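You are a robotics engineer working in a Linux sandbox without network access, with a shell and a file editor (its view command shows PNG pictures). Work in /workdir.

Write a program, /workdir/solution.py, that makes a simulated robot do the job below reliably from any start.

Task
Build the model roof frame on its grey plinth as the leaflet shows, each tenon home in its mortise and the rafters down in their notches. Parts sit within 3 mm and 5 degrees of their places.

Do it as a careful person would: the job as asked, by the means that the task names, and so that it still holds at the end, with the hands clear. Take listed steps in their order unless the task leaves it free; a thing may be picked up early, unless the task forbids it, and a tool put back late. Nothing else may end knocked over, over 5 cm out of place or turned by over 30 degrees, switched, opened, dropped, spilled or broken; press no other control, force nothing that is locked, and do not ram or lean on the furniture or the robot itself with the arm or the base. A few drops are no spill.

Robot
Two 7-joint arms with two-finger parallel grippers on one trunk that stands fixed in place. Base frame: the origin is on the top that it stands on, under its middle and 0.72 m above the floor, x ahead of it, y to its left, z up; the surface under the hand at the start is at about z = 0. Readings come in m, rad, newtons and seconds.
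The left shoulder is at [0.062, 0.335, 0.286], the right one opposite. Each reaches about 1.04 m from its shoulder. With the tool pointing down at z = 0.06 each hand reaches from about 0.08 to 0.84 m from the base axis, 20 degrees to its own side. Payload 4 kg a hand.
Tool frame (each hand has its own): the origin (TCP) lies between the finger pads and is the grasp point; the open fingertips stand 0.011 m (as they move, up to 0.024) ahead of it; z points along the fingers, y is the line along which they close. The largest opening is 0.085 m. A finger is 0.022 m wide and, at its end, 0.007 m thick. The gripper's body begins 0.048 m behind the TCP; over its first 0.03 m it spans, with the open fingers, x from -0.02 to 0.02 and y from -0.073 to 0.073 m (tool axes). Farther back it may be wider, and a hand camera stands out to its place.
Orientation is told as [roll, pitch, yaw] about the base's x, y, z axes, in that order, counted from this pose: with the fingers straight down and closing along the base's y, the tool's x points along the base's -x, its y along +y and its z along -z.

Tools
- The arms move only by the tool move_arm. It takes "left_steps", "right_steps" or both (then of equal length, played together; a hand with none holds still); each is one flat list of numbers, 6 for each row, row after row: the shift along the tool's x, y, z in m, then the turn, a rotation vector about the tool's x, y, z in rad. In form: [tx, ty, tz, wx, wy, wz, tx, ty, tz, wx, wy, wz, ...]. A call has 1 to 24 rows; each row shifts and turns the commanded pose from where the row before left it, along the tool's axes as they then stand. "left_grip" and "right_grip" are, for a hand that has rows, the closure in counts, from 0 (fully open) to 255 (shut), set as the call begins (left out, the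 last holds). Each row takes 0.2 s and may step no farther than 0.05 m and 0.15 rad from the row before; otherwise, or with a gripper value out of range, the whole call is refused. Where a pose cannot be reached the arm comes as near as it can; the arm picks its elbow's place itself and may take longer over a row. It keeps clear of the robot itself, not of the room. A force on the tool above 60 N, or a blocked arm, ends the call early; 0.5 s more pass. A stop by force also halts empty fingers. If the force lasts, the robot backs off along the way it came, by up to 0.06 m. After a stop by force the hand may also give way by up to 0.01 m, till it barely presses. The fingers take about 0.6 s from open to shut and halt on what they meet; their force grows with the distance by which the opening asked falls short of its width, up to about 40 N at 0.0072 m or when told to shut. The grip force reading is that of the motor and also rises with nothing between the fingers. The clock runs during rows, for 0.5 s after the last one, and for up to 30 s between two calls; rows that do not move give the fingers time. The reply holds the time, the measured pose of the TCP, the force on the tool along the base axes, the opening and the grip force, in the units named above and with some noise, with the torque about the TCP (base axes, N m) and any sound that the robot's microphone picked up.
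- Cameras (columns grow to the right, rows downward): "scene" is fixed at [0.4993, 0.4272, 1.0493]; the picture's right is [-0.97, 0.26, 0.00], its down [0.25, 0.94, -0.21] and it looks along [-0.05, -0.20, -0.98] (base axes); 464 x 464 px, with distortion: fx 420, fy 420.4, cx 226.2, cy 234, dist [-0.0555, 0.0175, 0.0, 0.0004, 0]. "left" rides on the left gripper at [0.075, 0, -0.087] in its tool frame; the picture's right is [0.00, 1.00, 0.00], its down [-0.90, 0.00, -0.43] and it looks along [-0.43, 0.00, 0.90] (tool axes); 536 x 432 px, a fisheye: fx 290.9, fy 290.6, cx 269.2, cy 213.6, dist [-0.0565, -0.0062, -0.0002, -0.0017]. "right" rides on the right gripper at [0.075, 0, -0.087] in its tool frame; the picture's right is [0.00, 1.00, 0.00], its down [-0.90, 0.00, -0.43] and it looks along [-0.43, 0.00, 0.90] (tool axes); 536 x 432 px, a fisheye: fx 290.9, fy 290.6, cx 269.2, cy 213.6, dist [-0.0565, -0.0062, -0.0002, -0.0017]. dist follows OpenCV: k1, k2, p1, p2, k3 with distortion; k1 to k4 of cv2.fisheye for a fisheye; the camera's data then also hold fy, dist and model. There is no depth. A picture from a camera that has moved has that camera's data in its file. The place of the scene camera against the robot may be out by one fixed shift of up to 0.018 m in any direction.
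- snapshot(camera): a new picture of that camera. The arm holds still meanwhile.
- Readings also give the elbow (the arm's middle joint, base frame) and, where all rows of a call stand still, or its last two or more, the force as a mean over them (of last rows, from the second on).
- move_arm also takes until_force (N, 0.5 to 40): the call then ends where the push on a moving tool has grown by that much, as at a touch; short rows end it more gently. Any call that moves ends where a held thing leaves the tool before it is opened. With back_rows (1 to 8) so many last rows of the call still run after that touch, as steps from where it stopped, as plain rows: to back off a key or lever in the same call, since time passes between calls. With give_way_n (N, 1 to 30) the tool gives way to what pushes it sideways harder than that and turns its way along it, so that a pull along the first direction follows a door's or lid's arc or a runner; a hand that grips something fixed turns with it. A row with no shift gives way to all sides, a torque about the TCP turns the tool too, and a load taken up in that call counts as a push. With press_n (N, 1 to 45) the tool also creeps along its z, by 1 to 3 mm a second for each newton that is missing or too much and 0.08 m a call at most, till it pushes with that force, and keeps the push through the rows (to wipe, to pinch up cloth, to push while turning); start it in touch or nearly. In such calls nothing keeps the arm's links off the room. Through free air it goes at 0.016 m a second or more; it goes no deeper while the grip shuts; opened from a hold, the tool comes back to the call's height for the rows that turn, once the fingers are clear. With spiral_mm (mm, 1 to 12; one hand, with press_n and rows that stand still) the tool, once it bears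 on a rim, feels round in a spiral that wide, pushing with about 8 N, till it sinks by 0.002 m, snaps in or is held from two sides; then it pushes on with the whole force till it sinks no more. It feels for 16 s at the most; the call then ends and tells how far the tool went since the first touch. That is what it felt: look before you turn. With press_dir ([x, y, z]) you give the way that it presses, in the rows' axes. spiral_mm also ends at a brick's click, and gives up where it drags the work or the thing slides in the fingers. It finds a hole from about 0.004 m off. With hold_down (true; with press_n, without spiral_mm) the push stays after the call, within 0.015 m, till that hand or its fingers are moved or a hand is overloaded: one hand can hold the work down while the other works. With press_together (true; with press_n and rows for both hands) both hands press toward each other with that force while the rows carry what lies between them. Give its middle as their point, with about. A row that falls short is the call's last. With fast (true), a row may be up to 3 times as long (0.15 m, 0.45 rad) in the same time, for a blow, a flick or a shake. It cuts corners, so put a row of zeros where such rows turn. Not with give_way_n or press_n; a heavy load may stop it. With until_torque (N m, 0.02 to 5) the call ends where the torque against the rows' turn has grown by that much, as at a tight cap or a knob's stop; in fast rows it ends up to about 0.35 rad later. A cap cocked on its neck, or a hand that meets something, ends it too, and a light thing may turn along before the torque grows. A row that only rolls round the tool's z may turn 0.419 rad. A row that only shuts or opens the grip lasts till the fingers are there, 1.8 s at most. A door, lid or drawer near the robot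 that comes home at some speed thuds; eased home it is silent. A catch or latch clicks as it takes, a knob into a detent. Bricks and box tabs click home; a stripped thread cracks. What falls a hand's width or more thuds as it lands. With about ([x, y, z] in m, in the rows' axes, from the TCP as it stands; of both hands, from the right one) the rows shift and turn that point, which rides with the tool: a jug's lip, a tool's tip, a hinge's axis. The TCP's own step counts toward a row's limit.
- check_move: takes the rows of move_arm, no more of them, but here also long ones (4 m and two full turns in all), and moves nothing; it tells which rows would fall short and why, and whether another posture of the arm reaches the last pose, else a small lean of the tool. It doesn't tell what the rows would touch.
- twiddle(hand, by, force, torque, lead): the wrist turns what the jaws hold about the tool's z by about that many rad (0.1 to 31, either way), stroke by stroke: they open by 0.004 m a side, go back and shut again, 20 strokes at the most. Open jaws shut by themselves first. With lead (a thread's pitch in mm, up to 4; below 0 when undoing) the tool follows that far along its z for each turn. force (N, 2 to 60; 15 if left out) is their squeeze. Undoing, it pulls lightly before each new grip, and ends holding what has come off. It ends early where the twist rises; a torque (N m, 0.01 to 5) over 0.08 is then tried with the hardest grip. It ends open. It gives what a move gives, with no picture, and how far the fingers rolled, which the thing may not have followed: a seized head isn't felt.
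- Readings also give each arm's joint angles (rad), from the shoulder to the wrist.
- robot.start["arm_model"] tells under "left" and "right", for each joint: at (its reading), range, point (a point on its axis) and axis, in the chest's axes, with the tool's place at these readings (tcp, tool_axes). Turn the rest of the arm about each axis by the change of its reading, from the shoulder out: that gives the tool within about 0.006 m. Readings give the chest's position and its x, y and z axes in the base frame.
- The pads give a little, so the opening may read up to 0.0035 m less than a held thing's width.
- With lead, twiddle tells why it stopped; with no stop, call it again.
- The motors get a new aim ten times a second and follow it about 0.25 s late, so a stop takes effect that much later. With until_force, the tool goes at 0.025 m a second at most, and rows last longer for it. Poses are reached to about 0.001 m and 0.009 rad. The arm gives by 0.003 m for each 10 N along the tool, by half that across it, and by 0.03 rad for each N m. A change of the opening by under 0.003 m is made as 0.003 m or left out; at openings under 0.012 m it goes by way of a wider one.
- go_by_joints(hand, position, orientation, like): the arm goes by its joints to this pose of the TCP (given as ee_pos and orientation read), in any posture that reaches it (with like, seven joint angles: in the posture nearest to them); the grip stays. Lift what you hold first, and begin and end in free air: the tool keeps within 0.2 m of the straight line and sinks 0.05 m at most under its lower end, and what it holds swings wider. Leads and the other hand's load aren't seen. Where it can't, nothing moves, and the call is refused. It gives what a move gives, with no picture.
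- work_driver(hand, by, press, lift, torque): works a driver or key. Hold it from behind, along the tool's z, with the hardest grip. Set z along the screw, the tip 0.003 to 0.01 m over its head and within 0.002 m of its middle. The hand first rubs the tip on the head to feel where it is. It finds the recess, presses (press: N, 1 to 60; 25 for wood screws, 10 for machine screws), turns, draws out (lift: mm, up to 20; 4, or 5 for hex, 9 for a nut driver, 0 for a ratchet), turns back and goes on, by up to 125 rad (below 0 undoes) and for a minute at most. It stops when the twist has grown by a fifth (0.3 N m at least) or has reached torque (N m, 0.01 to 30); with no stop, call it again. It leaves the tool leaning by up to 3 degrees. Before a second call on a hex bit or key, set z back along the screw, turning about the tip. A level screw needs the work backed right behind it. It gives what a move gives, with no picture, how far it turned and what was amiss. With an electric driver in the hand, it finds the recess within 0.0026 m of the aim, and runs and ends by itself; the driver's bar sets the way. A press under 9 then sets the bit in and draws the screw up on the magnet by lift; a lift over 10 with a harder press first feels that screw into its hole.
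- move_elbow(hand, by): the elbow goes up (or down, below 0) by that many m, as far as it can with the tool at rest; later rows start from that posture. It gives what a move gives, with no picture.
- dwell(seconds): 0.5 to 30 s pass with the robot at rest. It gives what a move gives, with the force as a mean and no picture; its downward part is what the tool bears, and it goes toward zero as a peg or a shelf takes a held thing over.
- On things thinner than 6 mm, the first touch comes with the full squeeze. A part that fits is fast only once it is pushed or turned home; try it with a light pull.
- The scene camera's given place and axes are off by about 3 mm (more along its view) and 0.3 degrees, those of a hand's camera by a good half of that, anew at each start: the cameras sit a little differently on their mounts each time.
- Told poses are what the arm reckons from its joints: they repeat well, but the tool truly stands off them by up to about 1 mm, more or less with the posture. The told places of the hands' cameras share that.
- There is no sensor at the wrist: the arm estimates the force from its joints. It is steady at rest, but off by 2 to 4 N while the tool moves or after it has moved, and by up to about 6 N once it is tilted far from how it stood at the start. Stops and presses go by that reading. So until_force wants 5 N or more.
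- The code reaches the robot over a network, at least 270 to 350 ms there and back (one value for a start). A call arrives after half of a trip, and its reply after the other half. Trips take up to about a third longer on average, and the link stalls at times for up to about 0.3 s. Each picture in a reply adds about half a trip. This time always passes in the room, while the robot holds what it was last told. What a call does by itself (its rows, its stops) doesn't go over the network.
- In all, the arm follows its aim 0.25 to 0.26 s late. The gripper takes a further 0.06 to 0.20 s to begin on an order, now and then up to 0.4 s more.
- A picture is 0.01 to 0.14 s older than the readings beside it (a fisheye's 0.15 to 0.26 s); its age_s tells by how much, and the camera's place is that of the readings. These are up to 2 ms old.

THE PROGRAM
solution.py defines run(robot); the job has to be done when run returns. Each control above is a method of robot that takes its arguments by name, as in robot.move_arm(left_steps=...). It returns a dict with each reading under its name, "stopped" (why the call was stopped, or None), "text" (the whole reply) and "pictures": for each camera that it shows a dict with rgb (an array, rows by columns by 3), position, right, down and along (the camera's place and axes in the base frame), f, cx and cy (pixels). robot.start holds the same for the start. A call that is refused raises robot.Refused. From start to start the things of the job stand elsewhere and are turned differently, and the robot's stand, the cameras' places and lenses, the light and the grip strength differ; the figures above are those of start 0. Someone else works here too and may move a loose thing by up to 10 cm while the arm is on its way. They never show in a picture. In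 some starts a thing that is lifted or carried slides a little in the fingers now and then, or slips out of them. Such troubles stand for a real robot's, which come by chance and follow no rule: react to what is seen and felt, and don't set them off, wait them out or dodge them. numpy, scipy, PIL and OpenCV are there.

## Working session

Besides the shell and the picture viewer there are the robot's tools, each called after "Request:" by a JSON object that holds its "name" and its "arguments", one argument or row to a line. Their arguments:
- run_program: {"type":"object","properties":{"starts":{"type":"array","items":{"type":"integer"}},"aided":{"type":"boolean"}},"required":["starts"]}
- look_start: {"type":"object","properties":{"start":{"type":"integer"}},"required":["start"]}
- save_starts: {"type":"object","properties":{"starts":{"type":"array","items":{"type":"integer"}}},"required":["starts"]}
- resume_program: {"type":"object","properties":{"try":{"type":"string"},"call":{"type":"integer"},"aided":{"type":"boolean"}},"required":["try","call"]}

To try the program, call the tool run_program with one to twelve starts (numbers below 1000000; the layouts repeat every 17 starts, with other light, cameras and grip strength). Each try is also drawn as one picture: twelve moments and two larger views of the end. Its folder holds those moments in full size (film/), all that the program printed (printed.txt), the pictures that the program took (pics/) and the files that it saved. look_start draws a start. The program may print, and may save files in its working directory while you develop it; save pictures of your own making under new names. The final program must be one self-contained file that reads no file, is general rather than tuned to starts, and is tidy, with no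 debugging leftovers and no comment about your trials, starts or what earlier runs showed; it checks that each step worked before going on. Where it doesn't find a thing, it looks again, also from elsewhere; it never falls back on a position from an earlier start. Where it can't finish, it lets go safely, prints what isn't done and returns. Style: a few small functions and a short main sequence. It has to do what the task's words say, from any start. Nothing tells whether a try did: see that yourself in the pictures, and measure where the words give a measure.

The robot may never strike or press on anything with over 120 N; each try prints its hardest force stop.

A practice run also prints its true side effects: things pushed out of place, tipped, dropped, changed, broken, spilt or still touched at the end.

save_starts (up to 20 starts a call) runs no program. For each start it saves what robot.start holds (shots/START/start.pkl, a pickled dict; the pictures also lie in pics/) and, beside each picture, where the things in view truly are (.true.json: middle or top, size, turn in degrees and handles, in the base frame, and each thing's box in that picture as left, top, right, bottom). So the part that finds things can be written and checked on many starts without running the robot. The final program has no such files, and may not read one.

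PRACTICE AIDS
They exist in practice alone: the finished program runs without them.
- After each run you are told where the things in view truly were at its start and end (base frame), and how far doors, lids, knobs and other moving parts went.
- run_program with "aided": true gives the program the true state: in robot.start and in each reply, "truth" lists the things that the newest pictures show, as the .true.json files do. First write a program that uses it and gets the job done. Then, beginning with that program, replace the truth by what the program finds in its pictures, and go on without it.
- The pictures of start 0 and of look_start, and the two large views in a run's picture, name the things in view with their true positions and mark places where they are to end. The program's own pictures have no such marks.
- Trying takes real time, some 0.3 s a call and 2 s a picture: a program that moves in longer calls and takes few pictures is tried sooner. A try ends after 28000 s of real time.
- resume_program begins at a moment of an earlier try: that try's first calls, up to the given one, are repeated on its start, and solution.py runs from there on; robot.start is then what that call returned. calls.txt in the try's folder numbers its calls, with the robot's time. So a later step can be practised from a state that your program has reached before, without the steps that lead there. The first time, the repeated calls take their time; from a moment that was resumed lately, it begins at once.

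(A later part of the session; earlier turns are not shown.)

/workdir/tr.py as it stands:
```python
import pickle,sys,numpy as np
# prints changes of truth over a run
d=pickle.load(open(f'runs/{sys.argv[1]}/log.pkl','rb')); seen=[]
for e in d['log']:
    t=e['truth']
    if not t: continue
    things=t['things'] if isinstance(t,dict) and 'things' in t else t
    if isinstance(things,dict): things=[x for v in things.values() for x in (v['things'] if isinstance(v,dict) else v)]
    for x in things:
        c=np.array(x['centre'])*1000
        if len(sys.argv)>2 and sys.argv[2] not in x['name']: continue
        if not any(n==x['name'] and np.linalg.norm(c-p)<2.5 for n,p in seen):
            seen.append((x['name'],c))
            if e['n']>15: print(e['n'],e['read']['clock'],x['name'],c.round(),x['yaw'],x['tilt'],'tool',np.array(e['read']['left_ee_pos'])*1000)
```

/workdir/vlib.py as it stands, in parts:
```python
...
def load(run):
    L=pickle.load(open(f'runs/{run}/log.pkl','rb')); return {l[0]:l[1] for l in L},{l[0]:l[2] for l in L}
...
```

```bash
cd /workdir && cat src/c_vision.py devhook.py t32.py t41.py; ls runs
```

```text
# ---------------------------------------------------------------- fitting shapes to pictures

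class Frame:
    """A pose that the pictures may adjust."""

    def __init__(self, T):
        self.T = T


class Part(Frame):
    """A part; while it is held, its pose counts from the tool."""

    def __init__(self, shape, T, held=False):
        self.shape, self.T, self.held, self.trust = shape, T, held, 1.

    def boxes(self):
        return placed(self.T, self.shape.boxes)


def camera_pose(picture):
    axes = np.array([picture['right'], picture['down'], picture['along']], float).T
    T = shift(*np.array(picture['position']) * 1000)
    T[:3, :3] = Rotation.from_matrix(axes).as_matrix()
    return T


class View(Frame):
    """A picture, with the pose of the tool that carried the camera on its mount."""

    def __init__(self, picture, tool, mount, opening=None):
        self.lens, self.told, self.T, self.mount = picture, tool, tool, mount
        self.rgb = picture['rgb'].astype(np.float32)
        self.light = self.rgb ** 2
        self.hand = [] if opening is None else hand_boxes(opening)[1:]
        self.fisheye = picture.get('model') == 'fisheye'

    def camera(self):
        return self.T @ self.mount.T

    def pose_of(self, part):
        return self.T @ part.T if part.held else part.T

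    def project(self, points):
        x, y, z = np.moveaxis(apply(inv(self.camera()), points), -1, 0)
        k = self.lens.get('dist', np.zeros(5))
        if self.fisheye:
            r = np.hypot(x, y) + 1e-9
            angle = np.minimum(np.arctan2(r, z), 1.4)
            scale = angle * np.polyval(np.r_[k[3::-1], 1], angle ** 2) / r
            u, v = x * scale, y * scale
        else:
            x, y = x / z, y / z
            r2 = x * x + y * y
            scale = np.polyval([k[4], k[1], k[0], 1], r2)
            u = x * scale + 2 * k[2] * x * y + k[3] * (r2 + 2 * x * x)
            v = y * scale + 2 * k[3] * x * y + k[2] * (r2 + 2 * y * y)
        f = self.lens['f']
        return np.stack([u * f + self.lens['cx'], v * self.lens.get('fy', f) + self.lens['cy']], -1)

    def covers(self, uv, margin=5):
        size = np.array(self.rgb.shape[1::-1])
        inside = ((uv > margin) & (uv < size - 1 - margin)).all(-1)
        return inside & (norm(uv - (self.lens['cx'], self.lens['cy'])) < 268 - margin) if self.fisheye else inside

    def sample(self, uv, image=None):
        flat = uv.reshape(len(uv), -1, 2).astype(np.float32)
        out = cv2.remap(self.rgb if image is None else image, flat[..., 0], flat[..., 1], cv2.INTER_LINEAR)
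        return out.reshape(*uv.shape[:-1], -1)


def image_lines(view, points, tangents):
    """Where edge points fall in a picture, and the directions along and across the edge there."""
    uv = view.project(points)
    along = view.project(points + .1 * tangents) - uv
    scale = norm(along)[:, None] + 1e-12
    along = along / scale
    return uv, along, along[:, ::-1] * (1, -1), scale[:, 0] * 10


def visible(view, part, others=()):
    """Indices of the part's edge points that the picture should show clearly."""
    shape, T, eye = part.shape, view.pose_of(part), view.camera()[:3, 3]
    sight = apply(inv(T), eye) - shape.points
    front1, front2 = (sight * shape.n1).sum(1) > 0, (sight * shape.n2).sum(1) > 0
    index = np.flatnonzero(np.where(shape.concave, front1 & front2, front1 | front2))
    points = apply(T, shape.points[index])
    uv, along, across, scale = image_lines(view, points, shape.tangents[index] @ T[:3, :3].T)
    cover = grown(placed(T, shape.boxes), -.15) + grown(placed(view.T, view.hand), 1.)
    for other in others:
        if other is not part:
            cover += grown(placed(view.pose_of(other), other.shape.boxes), -.15)
    end_on = abs((sight * shape.tangents).sum(1) / norm(sight))[index] > .98
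    keep = view.covers(uv) & (scale * shape.length[index] > 3) & ~end_on & ~hidden(points, eye, cover)
    index, uv, along, across = index[keep], uv[keep], along[keep], across[keep]
    if len(index) < 2:
        return index
    i, j = cKDTree(uv).query_pairs(9, output_type='ndarray').T
    apart = abs(((uv[i] - uv[j]) * across[i]).sum(1))
    crowded = (shape.edge[index[i]] != shape.edge[index[j]]) & (abs((along[i] * along[j]).sum(1)) > .97) \
        & (apart > .4) & (apart < 2.2)
    return np.delete(index, np.r_[i[crowded], j[crowded]])


def find_edges(view, uv, along, across, reach):
    """Offset (px) across each line to the best colour step nearby, and that step's strength."""
    offsets = np.arange(-np.ceil(reach) - 1.5, np.ceil(reach) + 1.6, .5)
    spots = uv[:, None, None] + offsets[:, None, None] * across[:, None, None] \
        + np.array([-1.5, -.5, .5, 1.5])[:, None] * along[:, None, None]
    profile = view.sample(spots, view.light).mean(2)
    level = np.sqrt(profile.mean((1, 2)) + 100)[:, None]
    steps = norm(profile[:, 4:] - profile[:, :-4]) / (2 * level)
    before, step, after, offsets = steps[:, :-2], steps[:, 1:-1], steps[:, 2:], offsets[3:-3]
    worth = np.sqrt(step) * (step >= before) * (step > after) * np.exp(-(offsets / reach) ** 2)
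    rows, best = np.arange(len(uv)), worth.argmax(1)
    a, b, c = before[rows, best], step[rows, best], after[rows, best]
    fraction = np.clip((c - a) / np.maximum(2 * (2 * b - a - c), 1e-6), -.5, .5)
    return offsets[best] + .5 * fraction, b * (worth[rows, best] > 0)


def edge_terms(view, part, index, reach):
    """Edge points, how their picture offsets change as they move, the offsets and their weights."""
    T = view.pose_of(part)
    points = apply(T, part.shape.points[index])
    uv, along, across, _ = image_lines(view, points, part.shape.tangents[index] @ T[:3, :3].T)
    slope = ((view.project(points[:, None] + .1 * np.eye(3)) - uv[:, None]) * across[:, None]).sum(-1) * 10
    offset, strength = find_edges(view, uv, along, across, reach)
    weight = strength ** 2 / (strength ** 2 + 20 ** 2) / (1 + (offset / (.3 * reach)) ** 2) ** 2
    return points, slope, offset, weight


def adjust(views, parts, free, others=(), reaches=(5, 4, 3, 2.5, 2, 1.5, 1.5, 1.2, 1.2)):
    """Moves the free frames ({frame: spread}) until the parts' edges lie on those in the pictures."""
    frames = list(free)
    priors = [frame.T.copy() for frame in frames]
    firmness = np.concatenate([free[frame] for frame in frames]) ** -2.
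    for step, reach in enumerate(reaches):
        if step % 4 == 0:
            seen = [(v, p, visible(v, p, [*parts, *others])) for v in views for p in parts]
        matrix = np.diag(firmness)
        pull = firmness * np.concatenate([gap(frame.T, prior) for frame, prior in zip(frames, priors)])
        for view, part, index in seen:
            if len(index) == 0:
                continue
            points, slope, offset, weight = edge_terms(view, part, index, reach)
            links = {part: (view.pose_of(part), 1), view.mount: (view.camera(), -1), view: (view.T, part.held - 1)}
            rows = np.zeros((len(index), len(frames), 6))
            for frame, (T, sign) in links.items():
                if frame in free:
                    lever = np.cross(points - T[:3, 3], slope)
                    rows[:, frames.index(frame)] = sign * np.c_[slope @ T[:3, :3], lever @ T[:3, :3]]
            rows, weight = rows.reshape(len(index), -1), weight / (.25 + .15 * reach) ** 2
            matrix += rows.T @ (rows * weight[:, None])
            pull += rows.T @ (offset * weight)
        for frame, change in zip(frames, np.linalg.solve(matrix, pull).reshape(-1, 6)):
            frame.T = frame.T @ twist(change)


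def hits(view, part, others):
    """The part's visible edge points, and how well each lies on an edge in the picture."""
    index, T = visible(view, part, others), view.pose_of(part)
    if len(index) == 0:
        return index, np.zeros(0)
    lines = image_lines(view, apply(T, part.shape.points[index]), part.shape.tangents[index] @ T[:3, :3].T)
    offset, strength = find_edges(view, *lines[:3], 1.2)
    return index, np.clip((strength - 5) / 10, 0, 1) * (abs(offset) < .8)


def support(views, parts, others=()):
    """Share of the parts' visible edge points that lie on an edge in the pictures, and their number."""
    values = np.concatenate([hits(view, part, others)[1] for view in views for part in parts])
    return values.sum() / max(len(values), 1), len(values)


def held_hits(view, part, others):
    """Hits and number of a held part's edge points: the few that show a slide in the fingers, and the others."""
    index, values = hits(view, part, others)
    crosswise = abs(part.shape.tangents[index] @ part.T[1, :3]) > .9
    return np.array([(values[kind].sum(), kind.sum()) for kind in (crosswise, ~crosswise)]).T




# ---- development hooks
import pickle, time, traceback
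np.set_printoptions(precision=2, suppress=True, linewidth=200)
LOG, STATE, SAVES = [], {'n': 0}, {}
CFG = dict(drops={}, troubles=1, resume=None, until=99)
#CFG
SH = {s.name: s for s in (PLINTH, LONG, SHORT, TIE, PURLIN, RAFTER)}
class Abort(Exception): pass
import warnings; warnings.filterwarnings('ignore', 'Gimbal')
def show(T): return '%s %s' % (T[:3, 3].round(1), Rotation.from_matrix(T[:3, :3]).as_euler('xyz', degrees=True).round(1))
def deg(g): return np.r_[g[:3], np.degrees(g[3:])]
def checkpoint(job, steps, step, troubles):
    pk = lambda p: p and (p.shape.name, p.T.copy(), p.held)
    SAVES[STATE['n']] = dict(aim=job.arm.aim, mount=job.arm.mount.T, white=job.arm.mount.white, mat=job.mat, mat_size=job.mat_size, plinth=pk(job.plinth), held=pk(job.held),
        built=[(steps.index(s), pk(p)) for s, p in job.built.items()], loose=[pk(p) for p in job.loose], holders=job.holders, first_hold=job.first_hold, tries=job.tries, tours=job.tours, last={k: v for k, v in STATE['last'].items() if k != 'pictures'})
    pickle.dump(dict(saves=SAVES, start=STATE['start']), open('saves.pkl', 'wb'))
    print('STEP', steps.index(step), step.shape.name, 'call', STATE['n'], 'clock', STATE['last']['clock'], 'real', round(time.time() - STATE['t']))
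    STATE['drop'] = CFG['drops'].pop(steps.index(step), STATE.get('drop'))
    if troubles >= CFG['troubles'] or steps.index(step) >= CFG['until']: raise Abort
def restore(job, steps):
    STATE['job'] = job
    if not CFG['resume']: return False
    s = STATE['saved']; un = lambda p: p and Part(SH[p[0]], p[1], p[2])
    job.arm.read(s['last']); STATE['last'] = s['last']; job.arm.aim = s['aim']; job.arm.mount.T = s['mount']; job.arm.mount.white = s['white']
    job.mat, job.mat_size, job.plinth, job.held, job.holders, job.tours = s['mat'], s['mat_size'], un(s['plinth']), un(s['held']), s['holders'], s['tours']
    job.tries = s.get("tries", 2); job.fresh = True; job.first_hold = s.get('first_hold'); job.built = {steps[i]: un(p) for i, p in s['built']}; job.loose = [un(p) for p in s['loose']]
    if CFG.get('recover'): job.recover()
    return True
class Spy:
    def __init__(s, robot): s.r, s.start, s.Refused = robot, STATE['start'], robot.Refused; STATE['last'] = robot.start
    def __getattr__(s, name):
        def call(**kw):
            job = STATE.get('job'); drop = STATE.get('drop')
            if name == 'move_arm' and drop is not None and job.held and 'left_steps' in kw:
                rows = len(kw['left_steps']) // 6
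                STATE['drop'] = drop - rows
                if drop <= rows:
                    STATE['drop'] = None; STATE['n'] += 2
                    r = s.r.move_arm(left_steps=kw['left_steps'][:6 * max(drop, 1)])
                    s.r.move_arm(left_steps=[0.] * (6 if CFG.get('brief') else 12), left_grip=max(0, int(255 - 3000 * r['left_width'] - (15 if CFG.get('brief') else 36))))
                    r = dict(call(left_steps=[0.] * 12, left_grip=255)); r['stopped'] = 'emulated slip at %s' % r['left_ee_pos']
                    return r
            r = getattr(s.r, name)(**kw); STATE['n'] += 1
            if name == 'snapshot':
                job = STATE.get('job')
                world = [(p.shape.name, p.T.copy(), p.held) for p in job.parts] if job else None
                LOG.append(dict(n=STATE['n'], cam=kw['camera'], pic=dict(r['pictures'][kw['camera']]), truth=r.get('truth'), world=world, mount=job.arm.mount.T.copy() if job else None,
                                read={k: v for k, v in STATE['last'].items() if k not in ('pictures', 'truth', 'arm_model')}))
            elif 'clock' in r:
                STATE['last'] = r
                if r['stopped'] and 'as was asked' not in r['stopped'] or 'reach' in r['text'] or 'sound' in r['text'] or 'heard' in r['text']:
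                    print('  !!', STATE['n'], r['clock'], [l for l in r['text'].split('\n') if not l.startswith(('left_', 'right_', 'chest', 'clock', 'left joints', 'right joints'))], np.degrees(r['left_joint angles']).round(), r['left_width'], r['left_ee_pos'])
            return r
        return call
_run = run
def run(robot):
    import sys
    STATE['start'] = robot.start
    if CFG['resume']:
        d = pickle.load(open('/workdir/runs/%s/saves.pkl' % CFG['resume'][0], 'rb'))
        STATE['start'], STATE['saved'], STATE['n'] = d['start'], d['saves'][CFG['resume'][1]], CFG['resume'][1]
    if CFG.get('random'):
        rng = np.random.default_rng(int(abs(STATE['start']['pictures']['scene']['position'][0]) * 1e6) + CFG.get('seed', 0))
        CFG['drops'] = {int(rng.choice(group)): int(rng.integers(3, 18)) for group in CFG['random']}
        print('drops', CFG['drops'])
    STATE['t'] = time.time(); spy = Spy(robot); out = sys.stdout; sys.stdout = open('debug.txt', 'w', buffering=1)
    try: _run(spy)
    except Abort: print('aborted')
    except Exception: print(traceback.format_exc())
    finally:
        sys.stdout = out
        lines = open('debug.txt').readlines()
        print(''.join([l[:150].rstrip() + '\n' for l in lines[:-1] if l.startswith('Trouble')][:6] + lines[-1:])[:900], end='')
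        pickle.dump(dict(log=LOG, start=STATE['start']), open('log.pkl', 'wb'))
        print('real', round(time.time() - STATE['t']), 'cpu', round(time.process_time()), 'calls', STATE['n'], 'pics', len(LOG))

def drop_all(robot):
    job = Job(robot); steps = job.steps
    if not restore(job, steps):
        park(Arm(robot, 'right')); job.recover()
    rng = np.random.default_rng(int(abs(job.arm.mount.T[0, 3]) * 1e6) + CFG.get('seed', 0))
    for step in [s for s in steps if s not in job.built and s.shape.name[0] in CFG['kinds']]:
        STATE['drop'] = int(rng.integers(2, CFG.get('most', 16)))
        try:
            job.pick(step)
            c, choice = job.destination(step, inv(job.held.T), job.arm.opening, job.room(), [])
            job.travel(shift(0, 0, step.depth + 14) @ (choice[1] if choice else job.place_of(step)) @ inv(job.held.T))
            STATE['drop'] = 1; job.go(job.arm.aim)
        except Trouble as t: print('DROP', step.shape.name, STATE['n'], t)
        job.held = None
        job.arm.move(job.arm.within_reach(shift(0, 0, 40) @ job.arm.aim)); job.tour()
if CFG.get('kinds'): _run = drop_all
from t9 import *
import dev; dev.STATE={"n":0}
def load_job(run,n):
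    d=pickle.load(open(f'runs/{run}/saves.pkl','rb')); s=d['saves'][n]; job=Job(Fake(d['start'])); un=lambda p:p and Part(SH[p[0]],p[1],p[2])
    job.arm.read(s['last']); job.arm.aim=s['aim']; job.arm.mount.T=s['mount']; job.arm.mount.white=s['white']
    job.mat,job.mat_size,job.plinth,job.held,job.holders=s['mat'],s['mat_size'],un(s['plinth']),un(s['held']),s['holders']
    job.first_hold=s['first_hold']; job.tries=s.get('tries',2); job.built={job.steps[i]:un(p) for i,p in s['built']}; job.loose=[un(p) for p in s['loose']]
    return job
if __name__=='__main__':
    job=load_job('016_start20',229); room=job.room(); h=inv(job.held.T); hand=body_of_hand(21)
    for c,T,roll in job.rests(job.held):
        P=T@h
        print('%.0f'%c,show(T),roll,'|',show(P@turn(Y,180)),'%.2f'%P[2,2],np.round(job.arm.posture(P)),np.round(job.arm.posture(shift(0,0,45)@P)),'%.1f'%(room.gap_to(hand,P)))
    job=load_job('016_start20',221); part=[p for p in job.loose if p.shape is PURLIN][0]
    for c,T,roll in job.rests(part)[::4]: print(c,show(T))
    c,(_,reach,hold,w,sl)=job.plan(job.steps[10],part); print(c,show(hold@turn(Y,180))); d=job.destination(None,hold,18,job.room(part),job.rests(part)); print(d[0],show(d[1][1]),job.arm.posture(d[1][1]@hold),job.room(part).gap_to(hand,d[1][1]@hold))
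    print(job.robot.start['arm_model']['left']['range'])
from t32 import *
import time,warnings; warnings.filterwarnings('ignore')
for sh,T in ((TIE,shift(448,308,20.9)@turn(Z,180)@turn(X,-40)),(LONG,resting(LONG,turn(Z,30)@turn(Y,65)@turn(Z,90),9)),(RAFTER,resting(RAFTER,np.eye(4),9))): print(show(fallen(sh,T)))
job=load_job('021_start46',88); job.held.T=job.first_hold
c,ch=job.destination(None,inv(job.held.T),10,job.room(),job.rests(job.held)); print(c,show(ch[1]),show(ch[1]@inv(job.held.T)@turn(Y,180)))
job=load_job('018_start21',46); job.held.T=job.first_hold
c,ch=job.destination(None,inv(job.held.T),10,job.room(),job.rests(job.held)); print(c,show(ch[1]),show(ch[1]@inv(job.held.T)@turn(Y,180)))
S=sorted(pickle.load(open('runs/021_start47/saves.pkl','rb'))['saves']); print(S)
job=load_job('021_start47',S[-3])
for i in range(6):
    t=time.time(); part,(cost,reach,hold,w,sl)=job.choose(job.to_do[0]); print(part.shape.name,show(part.T),cost,show(part.T@reach@turn(Y,180)),time.time()-t)
    if part in job.loose: break
    job.built={s:p for s,p in job.built.items() if p is not part}
002_start1
003_start0
004_start0
005_start0
006_start1
006_start3
006_start4
007_start11
007_start12
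007_start13
007_start16
008_start0
008_start2
009_start0
009_start4
010_start4
011_start4
012_start16
012_start2
013_start22
013_start26
014_start18
014_start29
014_start30
014_start33
015_start34
015_start39
016_start20
016_start28
016_start31
016_start35
017_start24
017_start25
017_start37
017_start52
018_start21
018_start23
019_start21
020_start38
020_start40
021_start46
021_start47
022_start47
023_start49
023_start50
024_start43
024_start44
024_start53
024_start63
```

```bash
cd /workdir && grep -v '^    ' runs/024_start43/debug.txt | cut -c1-260 | head -120
```

```text
  seated long post 0.21 [ 0.02 -0.21 -0.21 -0.7   0.56  0.06]
  seated long post 0.19 [ 0.25  0.31 -0.79  0.77  0.08  0.32]
  seated long post 0.13 [ 0.13 -1.06  0.81 -0.82 -0.41  0.07]
  seated long post 0.11 [ 0.27  0.06  0.25 -0.05 -0.17  0.25]
survey 20 0 r0.84(336,161,67,t0) r0.82(382,157,67,t0) r0.72(290,164,67,t0) n0.85(772,183,16,t0) n0.81(869,176,16,t0) n0.76(821,179,16,t0) t0.85(666,303,17,t1) t0.83(484,316,16,t1) s0.72(276,343,47,t0) r0.72(245,167,67,t0) l0.72(369,288,67,t0) l0.69(273,295,67,
STEP 0 long post call 20 clock 32.9 real 218
  pick [369.2 288.4  67.1] [  0.1  -0.3 173.4] cost 0.0 [-0.  -0.  30.5] [ 0. -0. 90.] 18 5.5
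  hover 0.68 [ 0.05 -0.21 -0.02  0.29  0.08  0.71]
  gripped 18.0 [ 0.22 -0.3   0.8  -0.16  0.1   0.18] [-1.7 -1.7  2. ]
  destination 0.0 [655.1 221.9  76.4] [-0.   0.  -4.1] hold [ 0.  -0.2 31.9] [-0.4  0.1 90.1]
  seated long post 0.82 [-0.06  0.02  0.05 -0.34 -0.12 -0.34]
STEP 1 long post call 38 clock 96.1 real 320
  pick [372.7 336.2  68.6] [ 0.2  0.  -3.4] cost 0.0 [-0.  -0.  30.5] [ 0. -0. 90.] 18 12
  hover 0.86 [-0.48 -0.25 -0.17 -0.44 -0.07 -0.71]
  gripped 18.0 [ 0.22  0.21  0.01 -0.09 -0.14 -0.  ] [-1.1 -1.7 -2.1]
  destination 0.0 [647.3 112.2  76.5] [-0.   0.  -4.1] hold [ 0.4  0.2 30.5] [ 0.7  0.5 90. ]
Trouble: emulated slip at [0.6474, 0.1124, 0.1299]
STEP 1 long post call 49 clock 118.1 real 360
  seated long post 0.26 [-0.09 -1.6   0.47 -2.36 -0.01  0.09]
  seated long post 0.15 [ 1.16  0.51  0.51  0.04 -2.15  0.38]
  seated long post 0.25 [ 1.48 -0.97  1.87 -2.12  0.23 -0.43]
  seated long post 0.70 [-0.11 -0.3  -0.86  0.18 -0.09  0.92]
survey 69 1 r0.81(290,164,67,t0) r0.80(244,167,67,t0) r0.79(336,161,66,t0) r0.78(382,157,67,t0) l0.72(272,295,67,t1) n0.80(772,183,16,t1) n0.75(820,179,16,t0) n0.71(869,176,16,t2) t0.85(484,316,16,t0) t0.83(666,303,16,t0) s0.71(276,343,47,t0) l0.68(320,292,67,
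  seated long post 0.68 [-0.19 -0.6   0.14  0.32  0.    2.3 ]
survey 86 1 r0.81(290,164,67,t0) r0.80(244,167,67,t0) r0.79(336,161,66,t0) r0.78(382,157,67,t0) l0.72(272,295,67,t1) n0.80(772,183,16,t1) n0.75(820,179,16,t0) n0.71(869,176,16,t2) t0.85(484,316,16,t0) t0.83(666,303,16,t0) s0.71(276,343,47,t0) l0.68(320,292,67,
STEP 1 long post call 86 clock 207.8 real 597
  destination 82.9 [727.1 238.5  37. ] [-65.   -0.   -4.5] hold [ 0.   0.2 30.5] [ 0.   0.1 90. ]
  down [-0.56 -0.44  0.65 -0.52  0.09 -0.17] [-3.5  0.8  1.6]
  lies [727.7 245.8  18. ] [-90.    0.   -4.5]
STEP 1 long post call 93 clock 246.7 real 665
  pick [320.8 292.   67.2] [ -0.6  -0.6 -95.3] cost 0.0 [ 0.   0.  30.5] [  0.  -0. -90.] 18 12
  elbow 87.33618723611659 [ -21.  101. -146.   14.   82.  106.   97.]
  !! 95 254.8 ['left hand out of reach, approached as far as the arm can: row 1'] [ -21.  101. -146.   14.   82.  106.   97.] 0.0295 [0.7257, 0.2865, 0.0892]
  elbow 86.33618723611659 [ -21.  101. -146.   14.   82.  106.   97.] [ 0.14 -0.24  0.35  0.09 -0.09  0.06]
  hover 0.59 [-0.06  0.52 -0.01  0.24  0.53  0.47]
  gripped 18.0 [ 0.05  0.6   0.61  0.01 -0.09 -0.15] [ 1.2 -0.9 -0.1]
  destination 0.0 [647.1 112.1  76.2] [-0.2  0.  -4.1] hold [-0.1  0.4 30.9] [ -0.2  -0.1 -89.9]
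  elbow 161.8053775270091 [-47.  55. -95. 132.  60.  70. -76.]
  elbow 6.905377527009136 [-25.  17. -39. 133.  19.  35. -24.] [0.37 0.14 0.06 0.03 0.06 0.1 ]
  seated long post 0.82 [ 0.21  0.18  0.08  1.06 -0.06  0.19]
STEP 2 long post call 116 clock 292.2 real 754
  pick [272.8 295.3  67.1] [ 0.2  0.5 -2.2] cost 2.0 [ 3.1 -0.  30.2] [  0. -10. 180.] 18 12
  hover 0.78 [ 0.06 -0.18  0.01 -0.09 -0.02 -1.37]
  gripped 18.0 [-0.07 -0.46 -0.36 -0.08 -0.12 -0.12] [-0.3 -0.4  0.5]
  destination 0.0 [485.5 234.   76. ] [-0.2  0.  -4.1] hold [ 3.5  0.2 29.7] [  0.3 -10.4 179.9]
  seated long post 0.86 [-0.21 -0.05 -0.01  0.3  -0.1  -0.38]
STEP 3 long post call 137 clock 327.3 real 835
  pick [727.7 245.8  18. ] [-90.    0.   -4.5] cost 14.0 [ -0.  -15.4  30.9] [  0. -40.  90.] 18 12
  hover 0.49 [-0.47  0.26  0.01  0.02  0.68 -0.01]
  gripped 10.1 [ 0.12 -0.05  0.96 -0.23  0.02  0.06] [-3.   0.1 -0.3]
  destination 45.7 [723.8 196.6  18. ] [-90.   -0.   -4.5] hold [ -0.  -16.   31.7] [  0. -40.  90.]
  elbow 50.01584931078946 [-24.  88. -61.  25.  14.  89. 102.]
  elbow 8.015849310789463 [-18.  82. -15.  26. -32.  91. 114.] [-0.4   0.46  0.79 -0.13 -0.01  0.17]
  down [ 0.5   0.61  0.4  -0.44 -0.04 -0.  ] [-1.8 -1.5  1.4]
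  lies [723.8 196.6  18. ] [-90.   -0.   -4.5]
STEP 3 long post call 151 clock 361.7 real 900
  pick [772.7 183.4  16.7] [ 0.7  0.1 85.9] cost 13.0 [-0.  -6.1 22.9] [ 0. 15. 90.] 67 5.5
  hover 0.79 [-0.38 -0.17  0.97 -1.6   0.01  0.01]
  gripped 66.69999999999999 [-0.5  -0.67  0.66 -0.07 -0.04 -0.11] [-1.7 -0.4  0.3]
  destination 47.2 [569.8 279.   17. ] [  0.    0.  175.5] hold [ 0.1 -6.5 23.8] [ 0.1 15.5 90. ]
  down [-0.65  0.34  0.43  0.35  0.09  0.29] [-1.9  0.9  0.3]
  lies [569.8 279.   17. ] [  0.    0.  175.5]
STEP 3 long post call 164 clock 427.8 real 1095
  pick [569.8 279.   17. ] [  0.    0.  175.5] cost 17.0 [-0.  -1.  23.8] [  0. -35.  90.] 67 5.5
  elbow 44.64890100837795 [ 43.  50.  49.  90. -23.  55. -78.]
  elbow 6.648901008377948 [ 29.  43.  22.  89.   1.  52. -98.] [-0.08  0.09 -0.16  0.   -0.06 -0.08]
  hover 0.95 [ 0.06  0.28  0.14  0.02 -0.01  0.37]
  gripped 66.69999999999999 [ 0.32 -0.31  0.65 -0.03  0.1  -0.06] [-0.6 -0.2 -1.1]
  destination 43.8 [569.8 279.   17. ] [  0.    0.  175.5] hold [ 0.2 -0.9 24.1] [  0.1 -34.9  89.9]
  down [-0.68 -0.    0.28  0.03 -0.08 -0.36] [-2.7 -1.7  2.1]
  lies [569.8 279.   17. ] [  0.    0.  175.5]
STEP 3 long post call 178 clock 477.4 real 1182
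  pick [569.8 279.   17. ] [  0.    0.  175.5] cost 17.0 [-0.  -1.  23.8] [  0. -35.  90.] 67 5.5
  hover 0.94 [-0.56 -0.53  0.4   0.34 -0.01 -0.34]
  gripped 66.69999999999999 [-0.24  0.    0.01  0.1   0.07 -0.04] [-0.4 -2.3 -1.7]
  destination 44.2 [569.8 279.   17. ] [  0.    0.  175.5] hold [ 0.2 -1.5 23.8] [  0.2 -34.9  90. ]
  down [-0.3  -0.09  0.41  0.02  0.07  0.09] [-3.2  1.1  0.5]
  lies [569.8 279.   17. ] [  0.    0.  175.5]
STEP 3 long post call 191 clock 522.6 real 1262
  pick [569.8 279.   17. ] [  0.    0.  175.5] cost 17.0 [-0.  -1.  23.8] [  0. -35.  90.] 67 5.5
  hover 0.94 [ 0.21 -0.08  0.19  0.58 -0.03  0.05]
  gripped 66.69999999999999 [-0.37  0.63  0.24 -0.03 -0.05 -0.09] [-3.4 -0.5 -1.3]
  destination 43.9 [569.8 279.   17. ] [  0.    0.  175.5] hold [ 0.2 -1.5 23.3] [  0.1 -35.   90. ]
  down [-0.01 -0.5   0.34  0.09  0.05  0.03] [-2.8 -1.2  0.4]
  lies [569.8 279.   17. ] [  0.    0.  175.5]
STEP 3 long post call 204 clock 567.6 real 1341
  pick [569.8 279.   17. ] [  0.    0.  175.5] cost 17.0 [-0.  -1.  23.8] [  0. -35.  90.] 67 5.5
  hover 0.93 [ 0.11 -0.54  0.36  0.12  0.01  0.12]
  gripped 66.69999999999999 [ 0.08  0.12  0.67 -0.25 -0.06 -0.17] [ 0.1 -0.2  1.4]
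  destination 44.1 [569.8 279.   17. ] [  0.    0.  175.5] hold [ 0.2 -1.4 24.5] [ -0.1 -34.3  89.9]
  down [-0.78 -0.46  0.29  0.02  0.06 -0.11] [-1.4  0.7  0.4]
  lies [569.8 279.   17. ] [  0.    0.  175.5]
STEP 3 long post call 217 clock 611.8 real 1422
  pick [569.8 279.   17. ] [  0.    0.  175.5] cost 17.0 [-0.  -1.  23.8] [  0. -35.  90.] 67 5.5
  hover 0.94 [-0.52 -0.46  0.24 -0.07 -0.02 -0.  ]
  gripped 66.69999999999999 [-0.03  0.41 -0.21 -0.27 -0.15  0.15] [-1.3  0.3 -0.1]
  destination 43.6 [569.8 279.   17. ] [  0.    0.  175.5] hold [ 0.1 -1.1 23.3] [ -0.3 -34.4  90.1]
  down [-0.12 -0.32  0.5   0.03  0.02 -0.07] [-1.9 -0.1  0.5]
  lies [569.8 279.   17. ] [  0.    0.  175.5]
STEP 3 long post call 230 clock 650.2 real 1492
  pick [569.8 279.   17. ] [  0.    0.  175.5] cost 17.0 [-0.  -1.  23.8] [  0. -35.  90.] 67 5.5
  hover 0.94 [ 0.25 -0.06  0.5  -0.28  0.02 -0.1 ]
  gripped 66.69999999999999 [-0.21 -0.38  0.21  0.16  0.06  0.01] [-2.2 -2.1 -0.5]
  destination 43.4 [569.8 279.   17. ] [  0.    0.  175.5] hold [ 0.2 -1.4 23.9] [  0.2 -34.7  90. ]
  down [-0.7  -0.17  0.36 -0.08 -0.01 -0.2 ] [-2.9 -0.7  3.2]
  lies [569.8 279.   17. ] [  0.    0.  175.5]
STEP 3 long post call 243 clock 695.8 real 1576
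  pick [569.8 279.   17. ] [  0.    0.  175.5] cost 17.0 [-0.  -1.  23.8] [  0. -35.  90.] 67 5.5
  hover 0.94 [-0.64 -0.34  0.31  0.02  0.   -0.14]
  gripped 66.69999999999999 [ 0.14  0.14  0.57 -0.09 -0.24  0.13] [-1.3  0.4 -0.4]
  destination 43.2 [569.8 279.   17. ] [  0.    0.  175.5] hold [ 0.1 -1.2 24. ] [ -0.2 -34.7  90.2]
  down [-0.04  0.35  0.39  0.16  0.03  0.01] [-2.2 -0.4  2. ]
  lies [569.8 279.   17. ] [  0.    0.  175.5]
STEP 3 long post call 256 clock 741.5 real 1660
  pick [569.8 279.   17. ] [  0.    0.  175.5] cost 17.0 [-0.  -1.  23.8] [  0. -35.  90.] 67 5.5
  hover 0.92 [-0.34 -0.04  0.18  0.48 -0.09  0.13]
  gripped 66.69999999999999 [-0.05  0.15 -0.22  0.22 -0.07 -0.  ] [-1.7 -1.2 -1.7]
  destination 43.3 [569.8 279.   17. ] [  0.    0.  175.5] hold [ 0.1 -1.3 23.2] [ -0.  -35.   90.2]
  down [-0.22  0.5   0.26 -0.06 -0.03 -0.07] [-2.5  0.   3.1]
  lies [569.8 279.   17. ] [  0.    0.  175.5]
```

View /workdir/runs/024_start43/film.png

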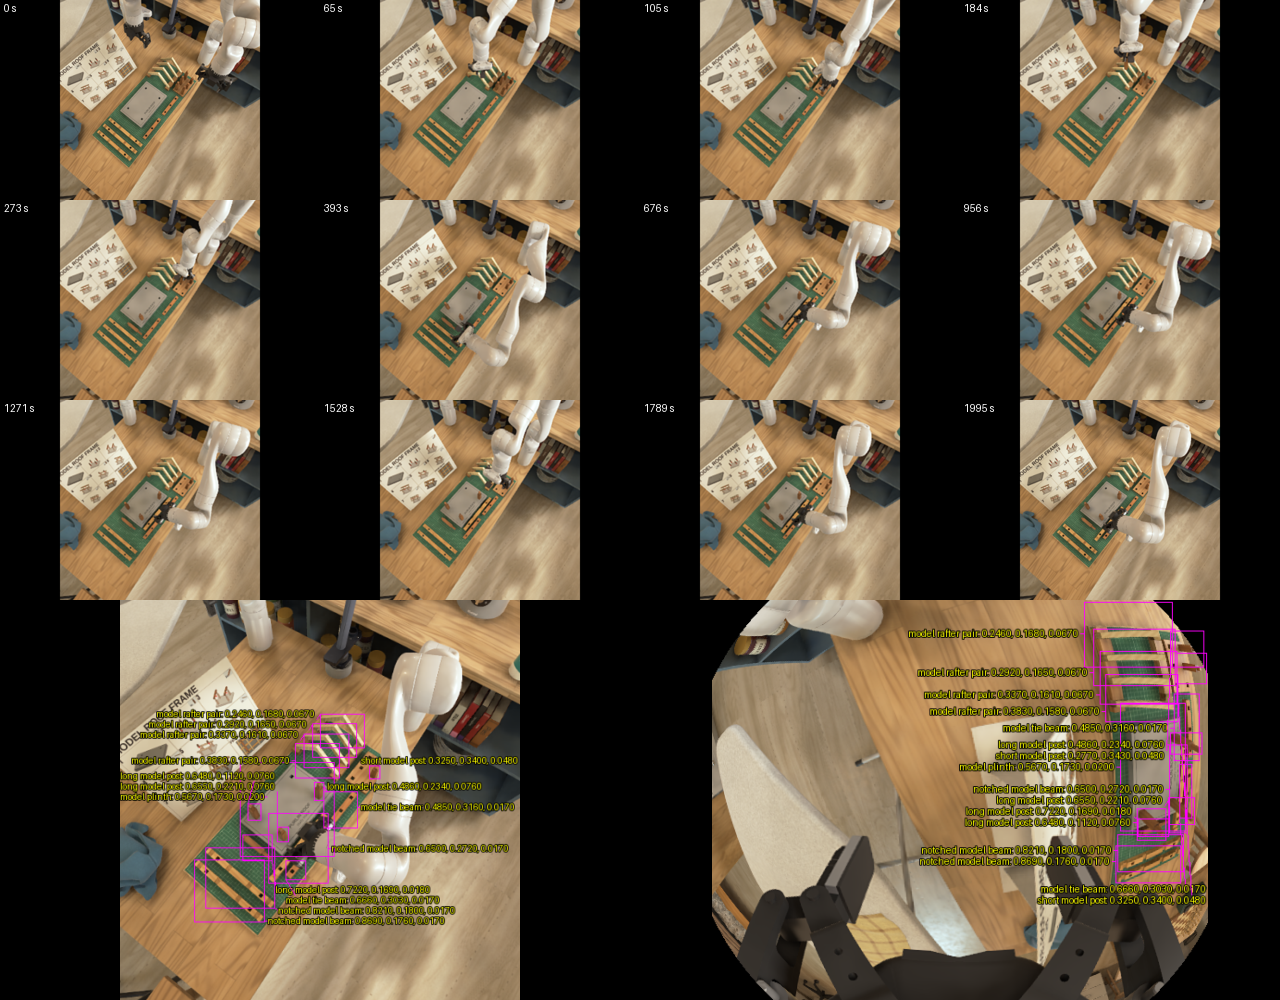

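```bash
cd /workdir && python tr.py 024_start43 long | cut -c1-200 | head -50; cat t9.py | head -40; grep -n "feel" runs/024_start43/debug.txt | head -20 | cut -c1-220
```

```text
28 76.8 long model post [370. 289.  91.] 174.0 0 tool [369.3 288.9 122.9]
31 87.1 long model post [655. 221. 100.] -4.0 1 tool [654.5 220.9 131.9]
33 89.9 long model post [656. 221.  80.] -4.0 0 tool [655.2 220.7 112.4]
35 92.1 long model post [655. 221.  76.] -4.0 0 tool [654.9 221.  107.2]
46 109.3 long model post [373. 336.  92.] 176.0 1 tool [372.4 335.8 124.1]
52 120.3 long model post [647. 112.  91.] 176.0 0 tool [647.1 112.9 144.2]
55 128.5 long model post [435. 365. 247.] -4.0 0 tool [435.1 365.4 301.8]
57 130.8 long model post [341. 258. 247.] -4.0 0 tool [340.6 257.7 301.3]
59 133.9 long model post [556. 251. 248.] -5.0 0 tool [556.  250.5 302. ]
61 136.5 long model post [701. 224. 248.] -4.0 0 tool [701.5 223.4 301.9]
63 142.5 long model post [700. 212. 248.] -174.0 0 tool [700.1 211.9 303.4]
65 145.8 long model post [525. 242. 247.] -174.0 0 tool [525.3 242.4 300.9]
67 149.5 long model post [380. 294. 247.] -94.0 0 tool [378.7 294.1 301.7]
69 152.1 long model post [382. 204. 247.] -49.0 0 tool [381.2 203.4 301.3]
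72 186.1 long model post [456. 314. 247.] -5.0 0 tool [455.5 313.9 301. ]
74 188.4 long model post [362. 205. 248.] -5.0 0 tool [361.1 204.7 302. ]
76 191.0 long model post [577. 199. 247.] -4.0 0 tool [576.7 198.7 300.5]
78 193.3 long model post [693. 181. 247.] -4.0 0 tool [692.9 181.5 302. ]
80 199.2 long model post [691. 169. 247.] -174.0 0 tool [690.7 169.1 302.3]
82 201.7 long model post [546. 191. 248.] -174.0 0 tool [545.  191.3 302.1]
84 205.2 long model post [399. 243. 246.] -94.0 1 tool [399.  242.5 302. ]
86 207.8 long model post [402. 151. 246.] -50.0 0 tool [401.4 151.2 302. ]
90 236.4 long model post [725. 216.  87.] 175.0 65 tool [729.1 265.4 110. ]
97 260.7 long model post [725. 218.  18.] 175.0 90 tool [321.7 294.1 147.3]
102 267.7 long model post [322. 292.  91.] 175.0 1 tool [322.2 292.6 122.9]
105 277.8 long model post [648. 113.  98.] -94.0 1 tool [647.7 113.2 129.6]
107 280.5 long model post [648. 113.  86.] -94.0 1 tool [648.  113.1 117.1]
111 285.9 long model post [648. 113.  81.] -94.0 1 tool [647.8 112.8 112.3]
113 288.3 long model post [648. 113.  76.] -94.0 1 tool [647.2 113.1 106.9]
124 307.1 long model post [274. 295.  92.] 176.0 1 tool [276.3 294.7 122.3]
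126 312.3 long model post [486. 235.  99.] 176.0 0 tool [488.9 234.9 129.9]
128 315.2 long model post [487. 235.  86.] 176.0 0 tool [489.7 234.9 116.1]
132 320.6 long model post [487. 234.  81.] 176.0 1 tool [489.3 234.1 110.6]
134 323.0 long model post [487. 234.  76.] 176.0 1 tool [489.6 234.3 105.7]
145 344.0 long model post [725. 217.  43.] 175.0 90 tool [730.  277.2  58.3]
148 352.9 long model post [722. 168.  78.] 175.0 90 tool [726.3 227.7  93.7]
154 399.0 long model post [722. 169.  18.] 175.0 90 tool [766.9 183.3  88.1]
from dev import *
import time
STATE={}
def setup(run):
    d,arm,V=load_run(run); job=Job(Fake(d['start']))
    for v in V[1:]: v.mount=job.arm.mount
    m=find_mat(V[0]); job.mat,job.mat_size=m[0],np.array(m[1:])
    return d,job,V
SH={s.name:s for s in (PLINTH,LONG,SHORT,TIE,PURLIN,RAFTER)}
def world(v): return [Part(SH[n],T.copy(),h) for n,T,h in v.e['world']]
src=open('src/c_vision.py').read()
if __name__=='__main__':
  for run,ns in (('008_start0',(37,58,79,104,117,119,121)),('008_start2',(29,31,33,35))):
    for g in (1,1.5,2.2,3):
        d,job,V=setup(run)
        V=[v for v in V if v.e['n']<125]
        for v in V: v.rgb=(255*(v.rgb/255)**g*(1.4**(g-1))).astype(np.float32)
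        job.locate_plinth(V[1:7]); P=job.plinth; out=[]
        for v in V[7:]:
            if v.e['n'] not in ns: continue
            W=world(v); old=W[0]
            for p in W[1:]:
                if not p.held: p.T=P.T@inv(old.T)@p.T
            W[0]=P
            B=[p for p in W if p.shape is LONG and (p.held or p.T[0,3]>380)]
            adjust([v],[P]+B,{v:spread(.6,.06),**{p:spread(3,2) for p in B}},W)
            out+=['%.1f'%((inv(P.T)@v.pose_of(p))[2,3]-45.5) for p in B]+['|']
        print(run,g,P.T[:3,3],deg(gap(inv(job.arm.told)@camera_pose(d['start']['pictures']['left']),job.arm.mount.T)),*out)
  d,job,V=setup('008_start0')
  for v in V[1:150:6]: print(v.e['n'],np.degrees(v.e['read']['left_joint angles']).round(),v.e['read']['left_elbow'],v.told[:3,3])
10:    feel 28 [0.88 0.85 0.85 0.88] [ 0.39 -0.04 -0.57  0.38  0.23 -0.06]
12:    feel 31 [0.8  0.79 0.77 0.79] [ 0.61 -0.03  1.27 -0.12 -0.79 -0.05]
21:    feel 46 [0.82 0.82 0.82 0.81] [ 0.05 -0.39  0.02 -0.65  0.35  0.03]
25:    feel 52 [0.53 0.53 0.51 0.52] [-0.01  0.03 -0.    0.08 -0.07 -0.01]
34:    feel 87 [0.63 0.4  0.4  0.38] [  2.71  -0.2  -15.08  -0.02  -3.62  -0.07]
36:    feel 90 [0.5  0.49 0.49 0.5 ] [ 0.32 -0.17 -0.44 -0.08  0.66 -0.03]
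70:    feel 145 [0.53 0.41 0.41 0.41] [ -3.71   0.03 -19.29   0.12 -11.01  -0.18]
74:    feel 148 [0.43 0.39 0.39 0.35] [-11.55  -0.22 -12.8   -0.06   1.11  -0.01]
82:    feel 161 [0.86 0.85 0.85 0.86] [-0.45  0.   -0.34  0.09  1.25 -0.01]
147:    feel 277 [0.75 0.72 0.72 0.74] [ 0.66 -0.22 -0.26 -0.17 -0.57  0.01]
155:    feel 290 [0.75 0.7  0.7  0.75] [ 1.09 -0.11 -0.53  0.07 -0.15 -0.13]
170:    feel 316 [0.77 0.73 0.73 0.76] [ 0.55 -0.03 -0.39  0.09  0.29 -0.41]
199:    feel 368 [0.82 0.72 0.72 0.81] [ 1.53 -0.09 -0.91  0.09  0.2  -0.08]
221:    feel 407 [0.77 0.73 0.73 0.75] [ 0.96 -0.23 -0.89  0.02  0.3   0.44]
229:    feel 420 [0.76 0.74 0.74 0.76] [ 0.7  -0.15 -0.17  0.01  0.57  0.02]
237:    feel 433 [0.77 0.76 0.76 0.72] [-0.27 -0.09  0.1   0.05  0.8   0.1 ]
301:    feel 550 [0.76 0.72 0.72 0.74] [ 1.46 -0.05 -0.81  0.17 -0.36  0.01]
330:    feel 602 [0.74 0.72 0.72 0.74] [ 0.79 -0.27 -0.02 -0.12  0.32  0.14]
338:    feel 615 [0.76 0.75 0.75 0.73] [ 0.7  -0.2  -0.51 -0.06 -0.39  0.16]
```

```bash
cd /workdir && cat t31.py dev.py tr.py; cat > t44.py <<'E'
import pickle,glob,sys,numpy as np
for f in sorted(glob.glob('runs/0[12]*/log.pkl')):
    try: d=pickle.load(open(f,'rb'))
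    except Exception as e: print(f,e); continue
    ns=[(e['n'],round(e['read']['left_width']*1000,1)) for e in d['log'] if e.get('world') and any(h and 'post' in n for n,T,h in e['world']) and 5<e['read']['left_width']*1000<14.5]
    if ns: print(f,ns)
E
python t44.py
```

```text
from t9 import *
import dev,io,contextlib; dev.STATE={"n":0}
NAME={'long post':'long model post','short post':'short model post','tie beam':'model tie beam','notched beam':'notched model beam','rafter pair':'model rafter pair'}
def things(e):
    t=e['truth']
    if not t: return []
    th=t['things'] if isinstance(t,dict) and 'things' in t else t
    if isinstance(th,dict): th=[x for v in th.values() for x in (v['things'] if isinstance(v,dict) else v)]
    return th
if __name__=='__main__':
  for run in sys.argv[1:]:
    d,arm,V=load_run(run); job=Job(Fake(d['start'])); cur=None; E=[]; S=[]
    for v in V:
        if not v.e['world']: continue
        W=world(v)
        if not W or not W[-1].held: cur=None; continue
        arm.mount.T=v.e['mount']; job.arm.opening=v.e['read']['left_width']*1000
        if cur is None: cur=W[-1]; job.first_hold=cur.T
        job.plinth,job.loose,job.held=W[0],W[1:-1],cur
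        o=io.StringIO()
        try:
            with contextlib.redirect_stdout(o): job.feel(v)
        except Trouble as t: print(run,v.e['n'],t)
        c=v.pose_of(cur)[:3,3]; T=[x for x in things(v.e) if x['name']==NAME[cur.shape.name]]
        if not T: continue
        x=min(T,key=lambda x:norm(np.array(x['centre'])*1000-c)); err=(c-np.array(x['centre'])*1000)@v.T[:3,:3]
        tilt=np.degrees(np.arccos(v.pose_of(cur)[2,2]))
        E.append(norm(err))
        if norm(err)>2.6 or abs(tilt-x['tilt'])>3: print(run,v.e['n'],cur.shape.name,err,'tilt %.0f'%tilt,x['tilt'],o.getvalue().strip()[:90])
    print(run,len(E),'mean err %.2f'%np.mean(E))
import glob,pickle,sys
for f in sorted(glob.glob('/workdir/src/*.py')): exec(compile(open(f).read(),f,'exec'))
from vlib import load,sheet,rect,grid
np.set_printoptions(precision=2,suppress=True,linewidth=170)
def told_tool(r,s='left'):
    T=shift(*np.array(r[s+'_ee_pos'])*1000); T[:3,:3]=Rotation.from_euler('xyz',r[s+'_orientation']).as_matrix()@np.diag([-1.,1,-1]); return T
def draw(view,parts,others=(),s=2,crop=None):
    im=cv2.resize(view.rgb[...,::-1].astype(np.uint8),None,fx=s,fy=s,interpolation=cv2.INTER_CUBIC)
    for p in parts:
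        idx=visible(view,p,[*parts,*others])
        if not len(idx): continue
        pts,sl,off,w=edge_terms(view,p,idx,1.5); uv=view.project(pts)
        for (u,v),o,ww in zip(uv,off,w):
            cv2.circle(im,(int(((u+.5)*s-.5)*16),int(((v+.5)*s-.5)*16)),16,(255,255,0) if ww>.2 else (255,0,255),-1,cv2.LINE_AA,4)
    if crop is not None: im=im[crop[1]*s:crop[3]*s,crop[0]*s:crop[2]*s]
    return im
def show(T): 
    return '%s %s'%(T[:3,3],Rotation.from_matrix(T[:3,:3]).as_euler('xyz',degrees=True))
def deg(g): return np.r_[g[:3],np.degrees(g[3:])]
class Fake:
    def __init__(s,start): s.start=start
def load_run(run):
    d=pickle.load(open(f'/workdir/runs/{run}/log.pkl','rb')); arm=Arm(Fake(d['start']),'left'); views=[]
    for e in d['log']:
        if e['cam']=='scene': v=View(e['pic'],np.eye(4),Frame(camera_pose(e['pic'])))
        else:
            arm.read(e['read']); v=View(e['pic'],arm.told,arm.mount,arm.opening)
        v.e=e; views.append(v)
    return d,arm,views
import pickle,sys,numpy as np
# prints changes of truth over a run
d=pickle.load(open(f'runs/{sys.argv[1]}/log.pkl','rb')); seen=[]
for e in d['log']:
    t=e['truth']
    if not t: continue
    things=t['things'] if isinstance(t,dict) and 'things' in t else t
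    if isinstance(things,dict): things=[x for v in things.values() for x in (v['things'] if isinstance(v,dict) else v)]
    for x in things:
        c=np.array(x['centre'])*1000
        if len(sys.argv)>2 and sys.argv[2] not in x['name']: continue
        if not any(n==x['name'] and np.linalg.norm(c-p)<2.5 for n,p in seen):
            seen.append((x['name'],c))
            if e['n']>15: print(e['n'],e['read']['clock'],x['name'],c.round(),x['yaw'],x['tilt'],'tool',np.array(e['read']['left_ee_pos'])*1000)
runs/018_start21/log.pkl [(51, 10.1), (53, 10.1), (55, 10.1), (57, 10.1), (59, 10.1), (61, 10.1), (63, 10.1), (65, 10.1), (66, 10.1), (68, 12.8), (74, 10.1), (76, 10.1), (78, 10.1), (80, 10.1), (82, 10.1), (84, 10.1), (86, 10.1), (88, 10.1), (89, 10.1), (94, 10.1), (96, 10.1), (98, 10.1), (100, 10.1), (102, 10.1), (104, 10.1), (106, 10.1), (108, 10.1), (109, 10.1), (114, 10.1), (116, 10.1), (118, 10.1), (120, 10.1), (122, 10.1), (125, 10.1), (127, 10.1), (129, 10.1), (130, 10.1), (135, 10.1), (137, 10.1), (139, 10.1), (141, 10.1), (143, 10.1), (145, 10.1), (147, 10.1), (149, 10.1), (150, 10.1), (155, 10.1), (157, 10.1), (159, 10.1), (161, 10.1), (163, 10.1), (166, 10.1), (168, 10.1), (170, 10.1), (171, 10.1), (176, 10.1), (178, 10.1), (180, 10.1), (182, 10.1), (184, 10.1), (187, 10.1), (189, 10.1), (191, 10.1), (192, 10.1)]
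runs/018_start23/log.pkl [(51, 10.0), (53, 10.0), (55, 10.0), (57, 10.0), (59, 10.0), (61, 10.0), (63, 10.0), (65, 10.0), (66, 10.0), (71, 10.0), (73, 10.0), (75, 10.0), (77, 10.0), (79, 10.0), (81, 10.0), (83, 10.0), (85, 10.0), (86, 10.0), (88, 11.2), (94, 10.0), (96, 10.0), (98, 10.0), (100, 10.0), (102, 10.0), (104, 10.0), (106, 10.0), (108, 10.0), (109, 10.0), (114, 10.0), (116, 10.0), (118, 10.0), (120, 10.0), (122, 10.0), (124, 10.0), (126, 10.0), (128, 10.0), (129, 10.0), (134, 10.0), (136, 10.0), (138, 10.0), (140, 10.4), (142, 10.4), (144, 10.4), (146, 10.4), (148, 10.4), (149, 10.4), (154, 10.4), (156, 10.4), (158, 10.4), (160, 10.4), (162, 10.4), (164, 10.4), (166, 10.4), (168, 10.0), (169, 10.0), (174, 10.0), (176, 10.0), (178, 10.0), (180, 10.0), (182, 10.0), (184, 10.0), (186, 10.0), (188, 10.0), (189, 10.0)]
runs/019_start21/log.pkl [(49, 10.1), (52, 10.1), (54, 10.1), (56, 10.1), (58, 10.1), (60, 10.1), (62, 10.1), (64, 10.1), (66, 10.1), (69, 10.1), (72, 10.1), (74, 10.1), (76, 10.1), (78, 10.1), (80, 10.1), (82, 10.1), (85, 10.1), (87, 10.1), (88, 10.1), (90, 10.1), (122, 10.1), (125, 10.1), (127, 10.1), (129, 10.1), (131, 10.1), (133, 10.1), (135, 10.1), (137, 10.1), (139, 10.1), (140, 10.1), (142, 10.1)]
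runs/020_start38/log.pkl [(50, 10.1), (53, 10.1), (55, 10.1), (57, 10.1), (59, 10.1), (61, 10.1), (64, 10.1), (66, 10.1), (68, 10.1), (69, 10.1), (71, 10.1)]
runs/020_start40/log.pkl [(49, 10.1), (52, 10.1), (54, 10.1), (56, 10.1), (58, 10.1), (60, 10.1), (62, 10.1), (64, 10.1), (66, 10.1), (67, 10.1), (69, 10.1)]
runs/021_start46/log.pkl [(70, 10.0), (73, 10.0), (75, 10.0), (77, 10.0), (79, 10.0), (81, 10.0), (84, 10.0), (86, 10.0), (88, 10.0), (89, 10.0), (91, 10.0)]
runs/023_start50/log.pkl [(57, 10.0), (60, 10.0), (62, 10.0), (64, 10.0), (66, 10.0), (68, 10.0), (70, 10.0), (72, 10.0), (74, 10.0), (75, 10.0), (78, 10.0)]
runs/024_start43/log.pkl [(52, 10.1), (55, 10.1), (57, 10.1), (59, 10.1), (61, 10.1), (63, 10.1), (65, 10.1), (67, 10.1), (69, 10.1), (72, 10.1), (74, 10.1), (76, 10.1), (78, 10.1), (80, 10.1), (82, 10.1), (84, 10.1), (86, 10.1), (87, 10.1), (90, 10.1), (145, 10.1), (148, 10.1)]
runs/024_start63/log.pkl [(255, 10.1), (258, 10.1), (260, 10.1), (262, 10.1), (264, 10.1), (266, 10.1), (268, 10.1), (270, 10.1), (272, 10.1), (273, 10.1), (276, 10.1)]
```

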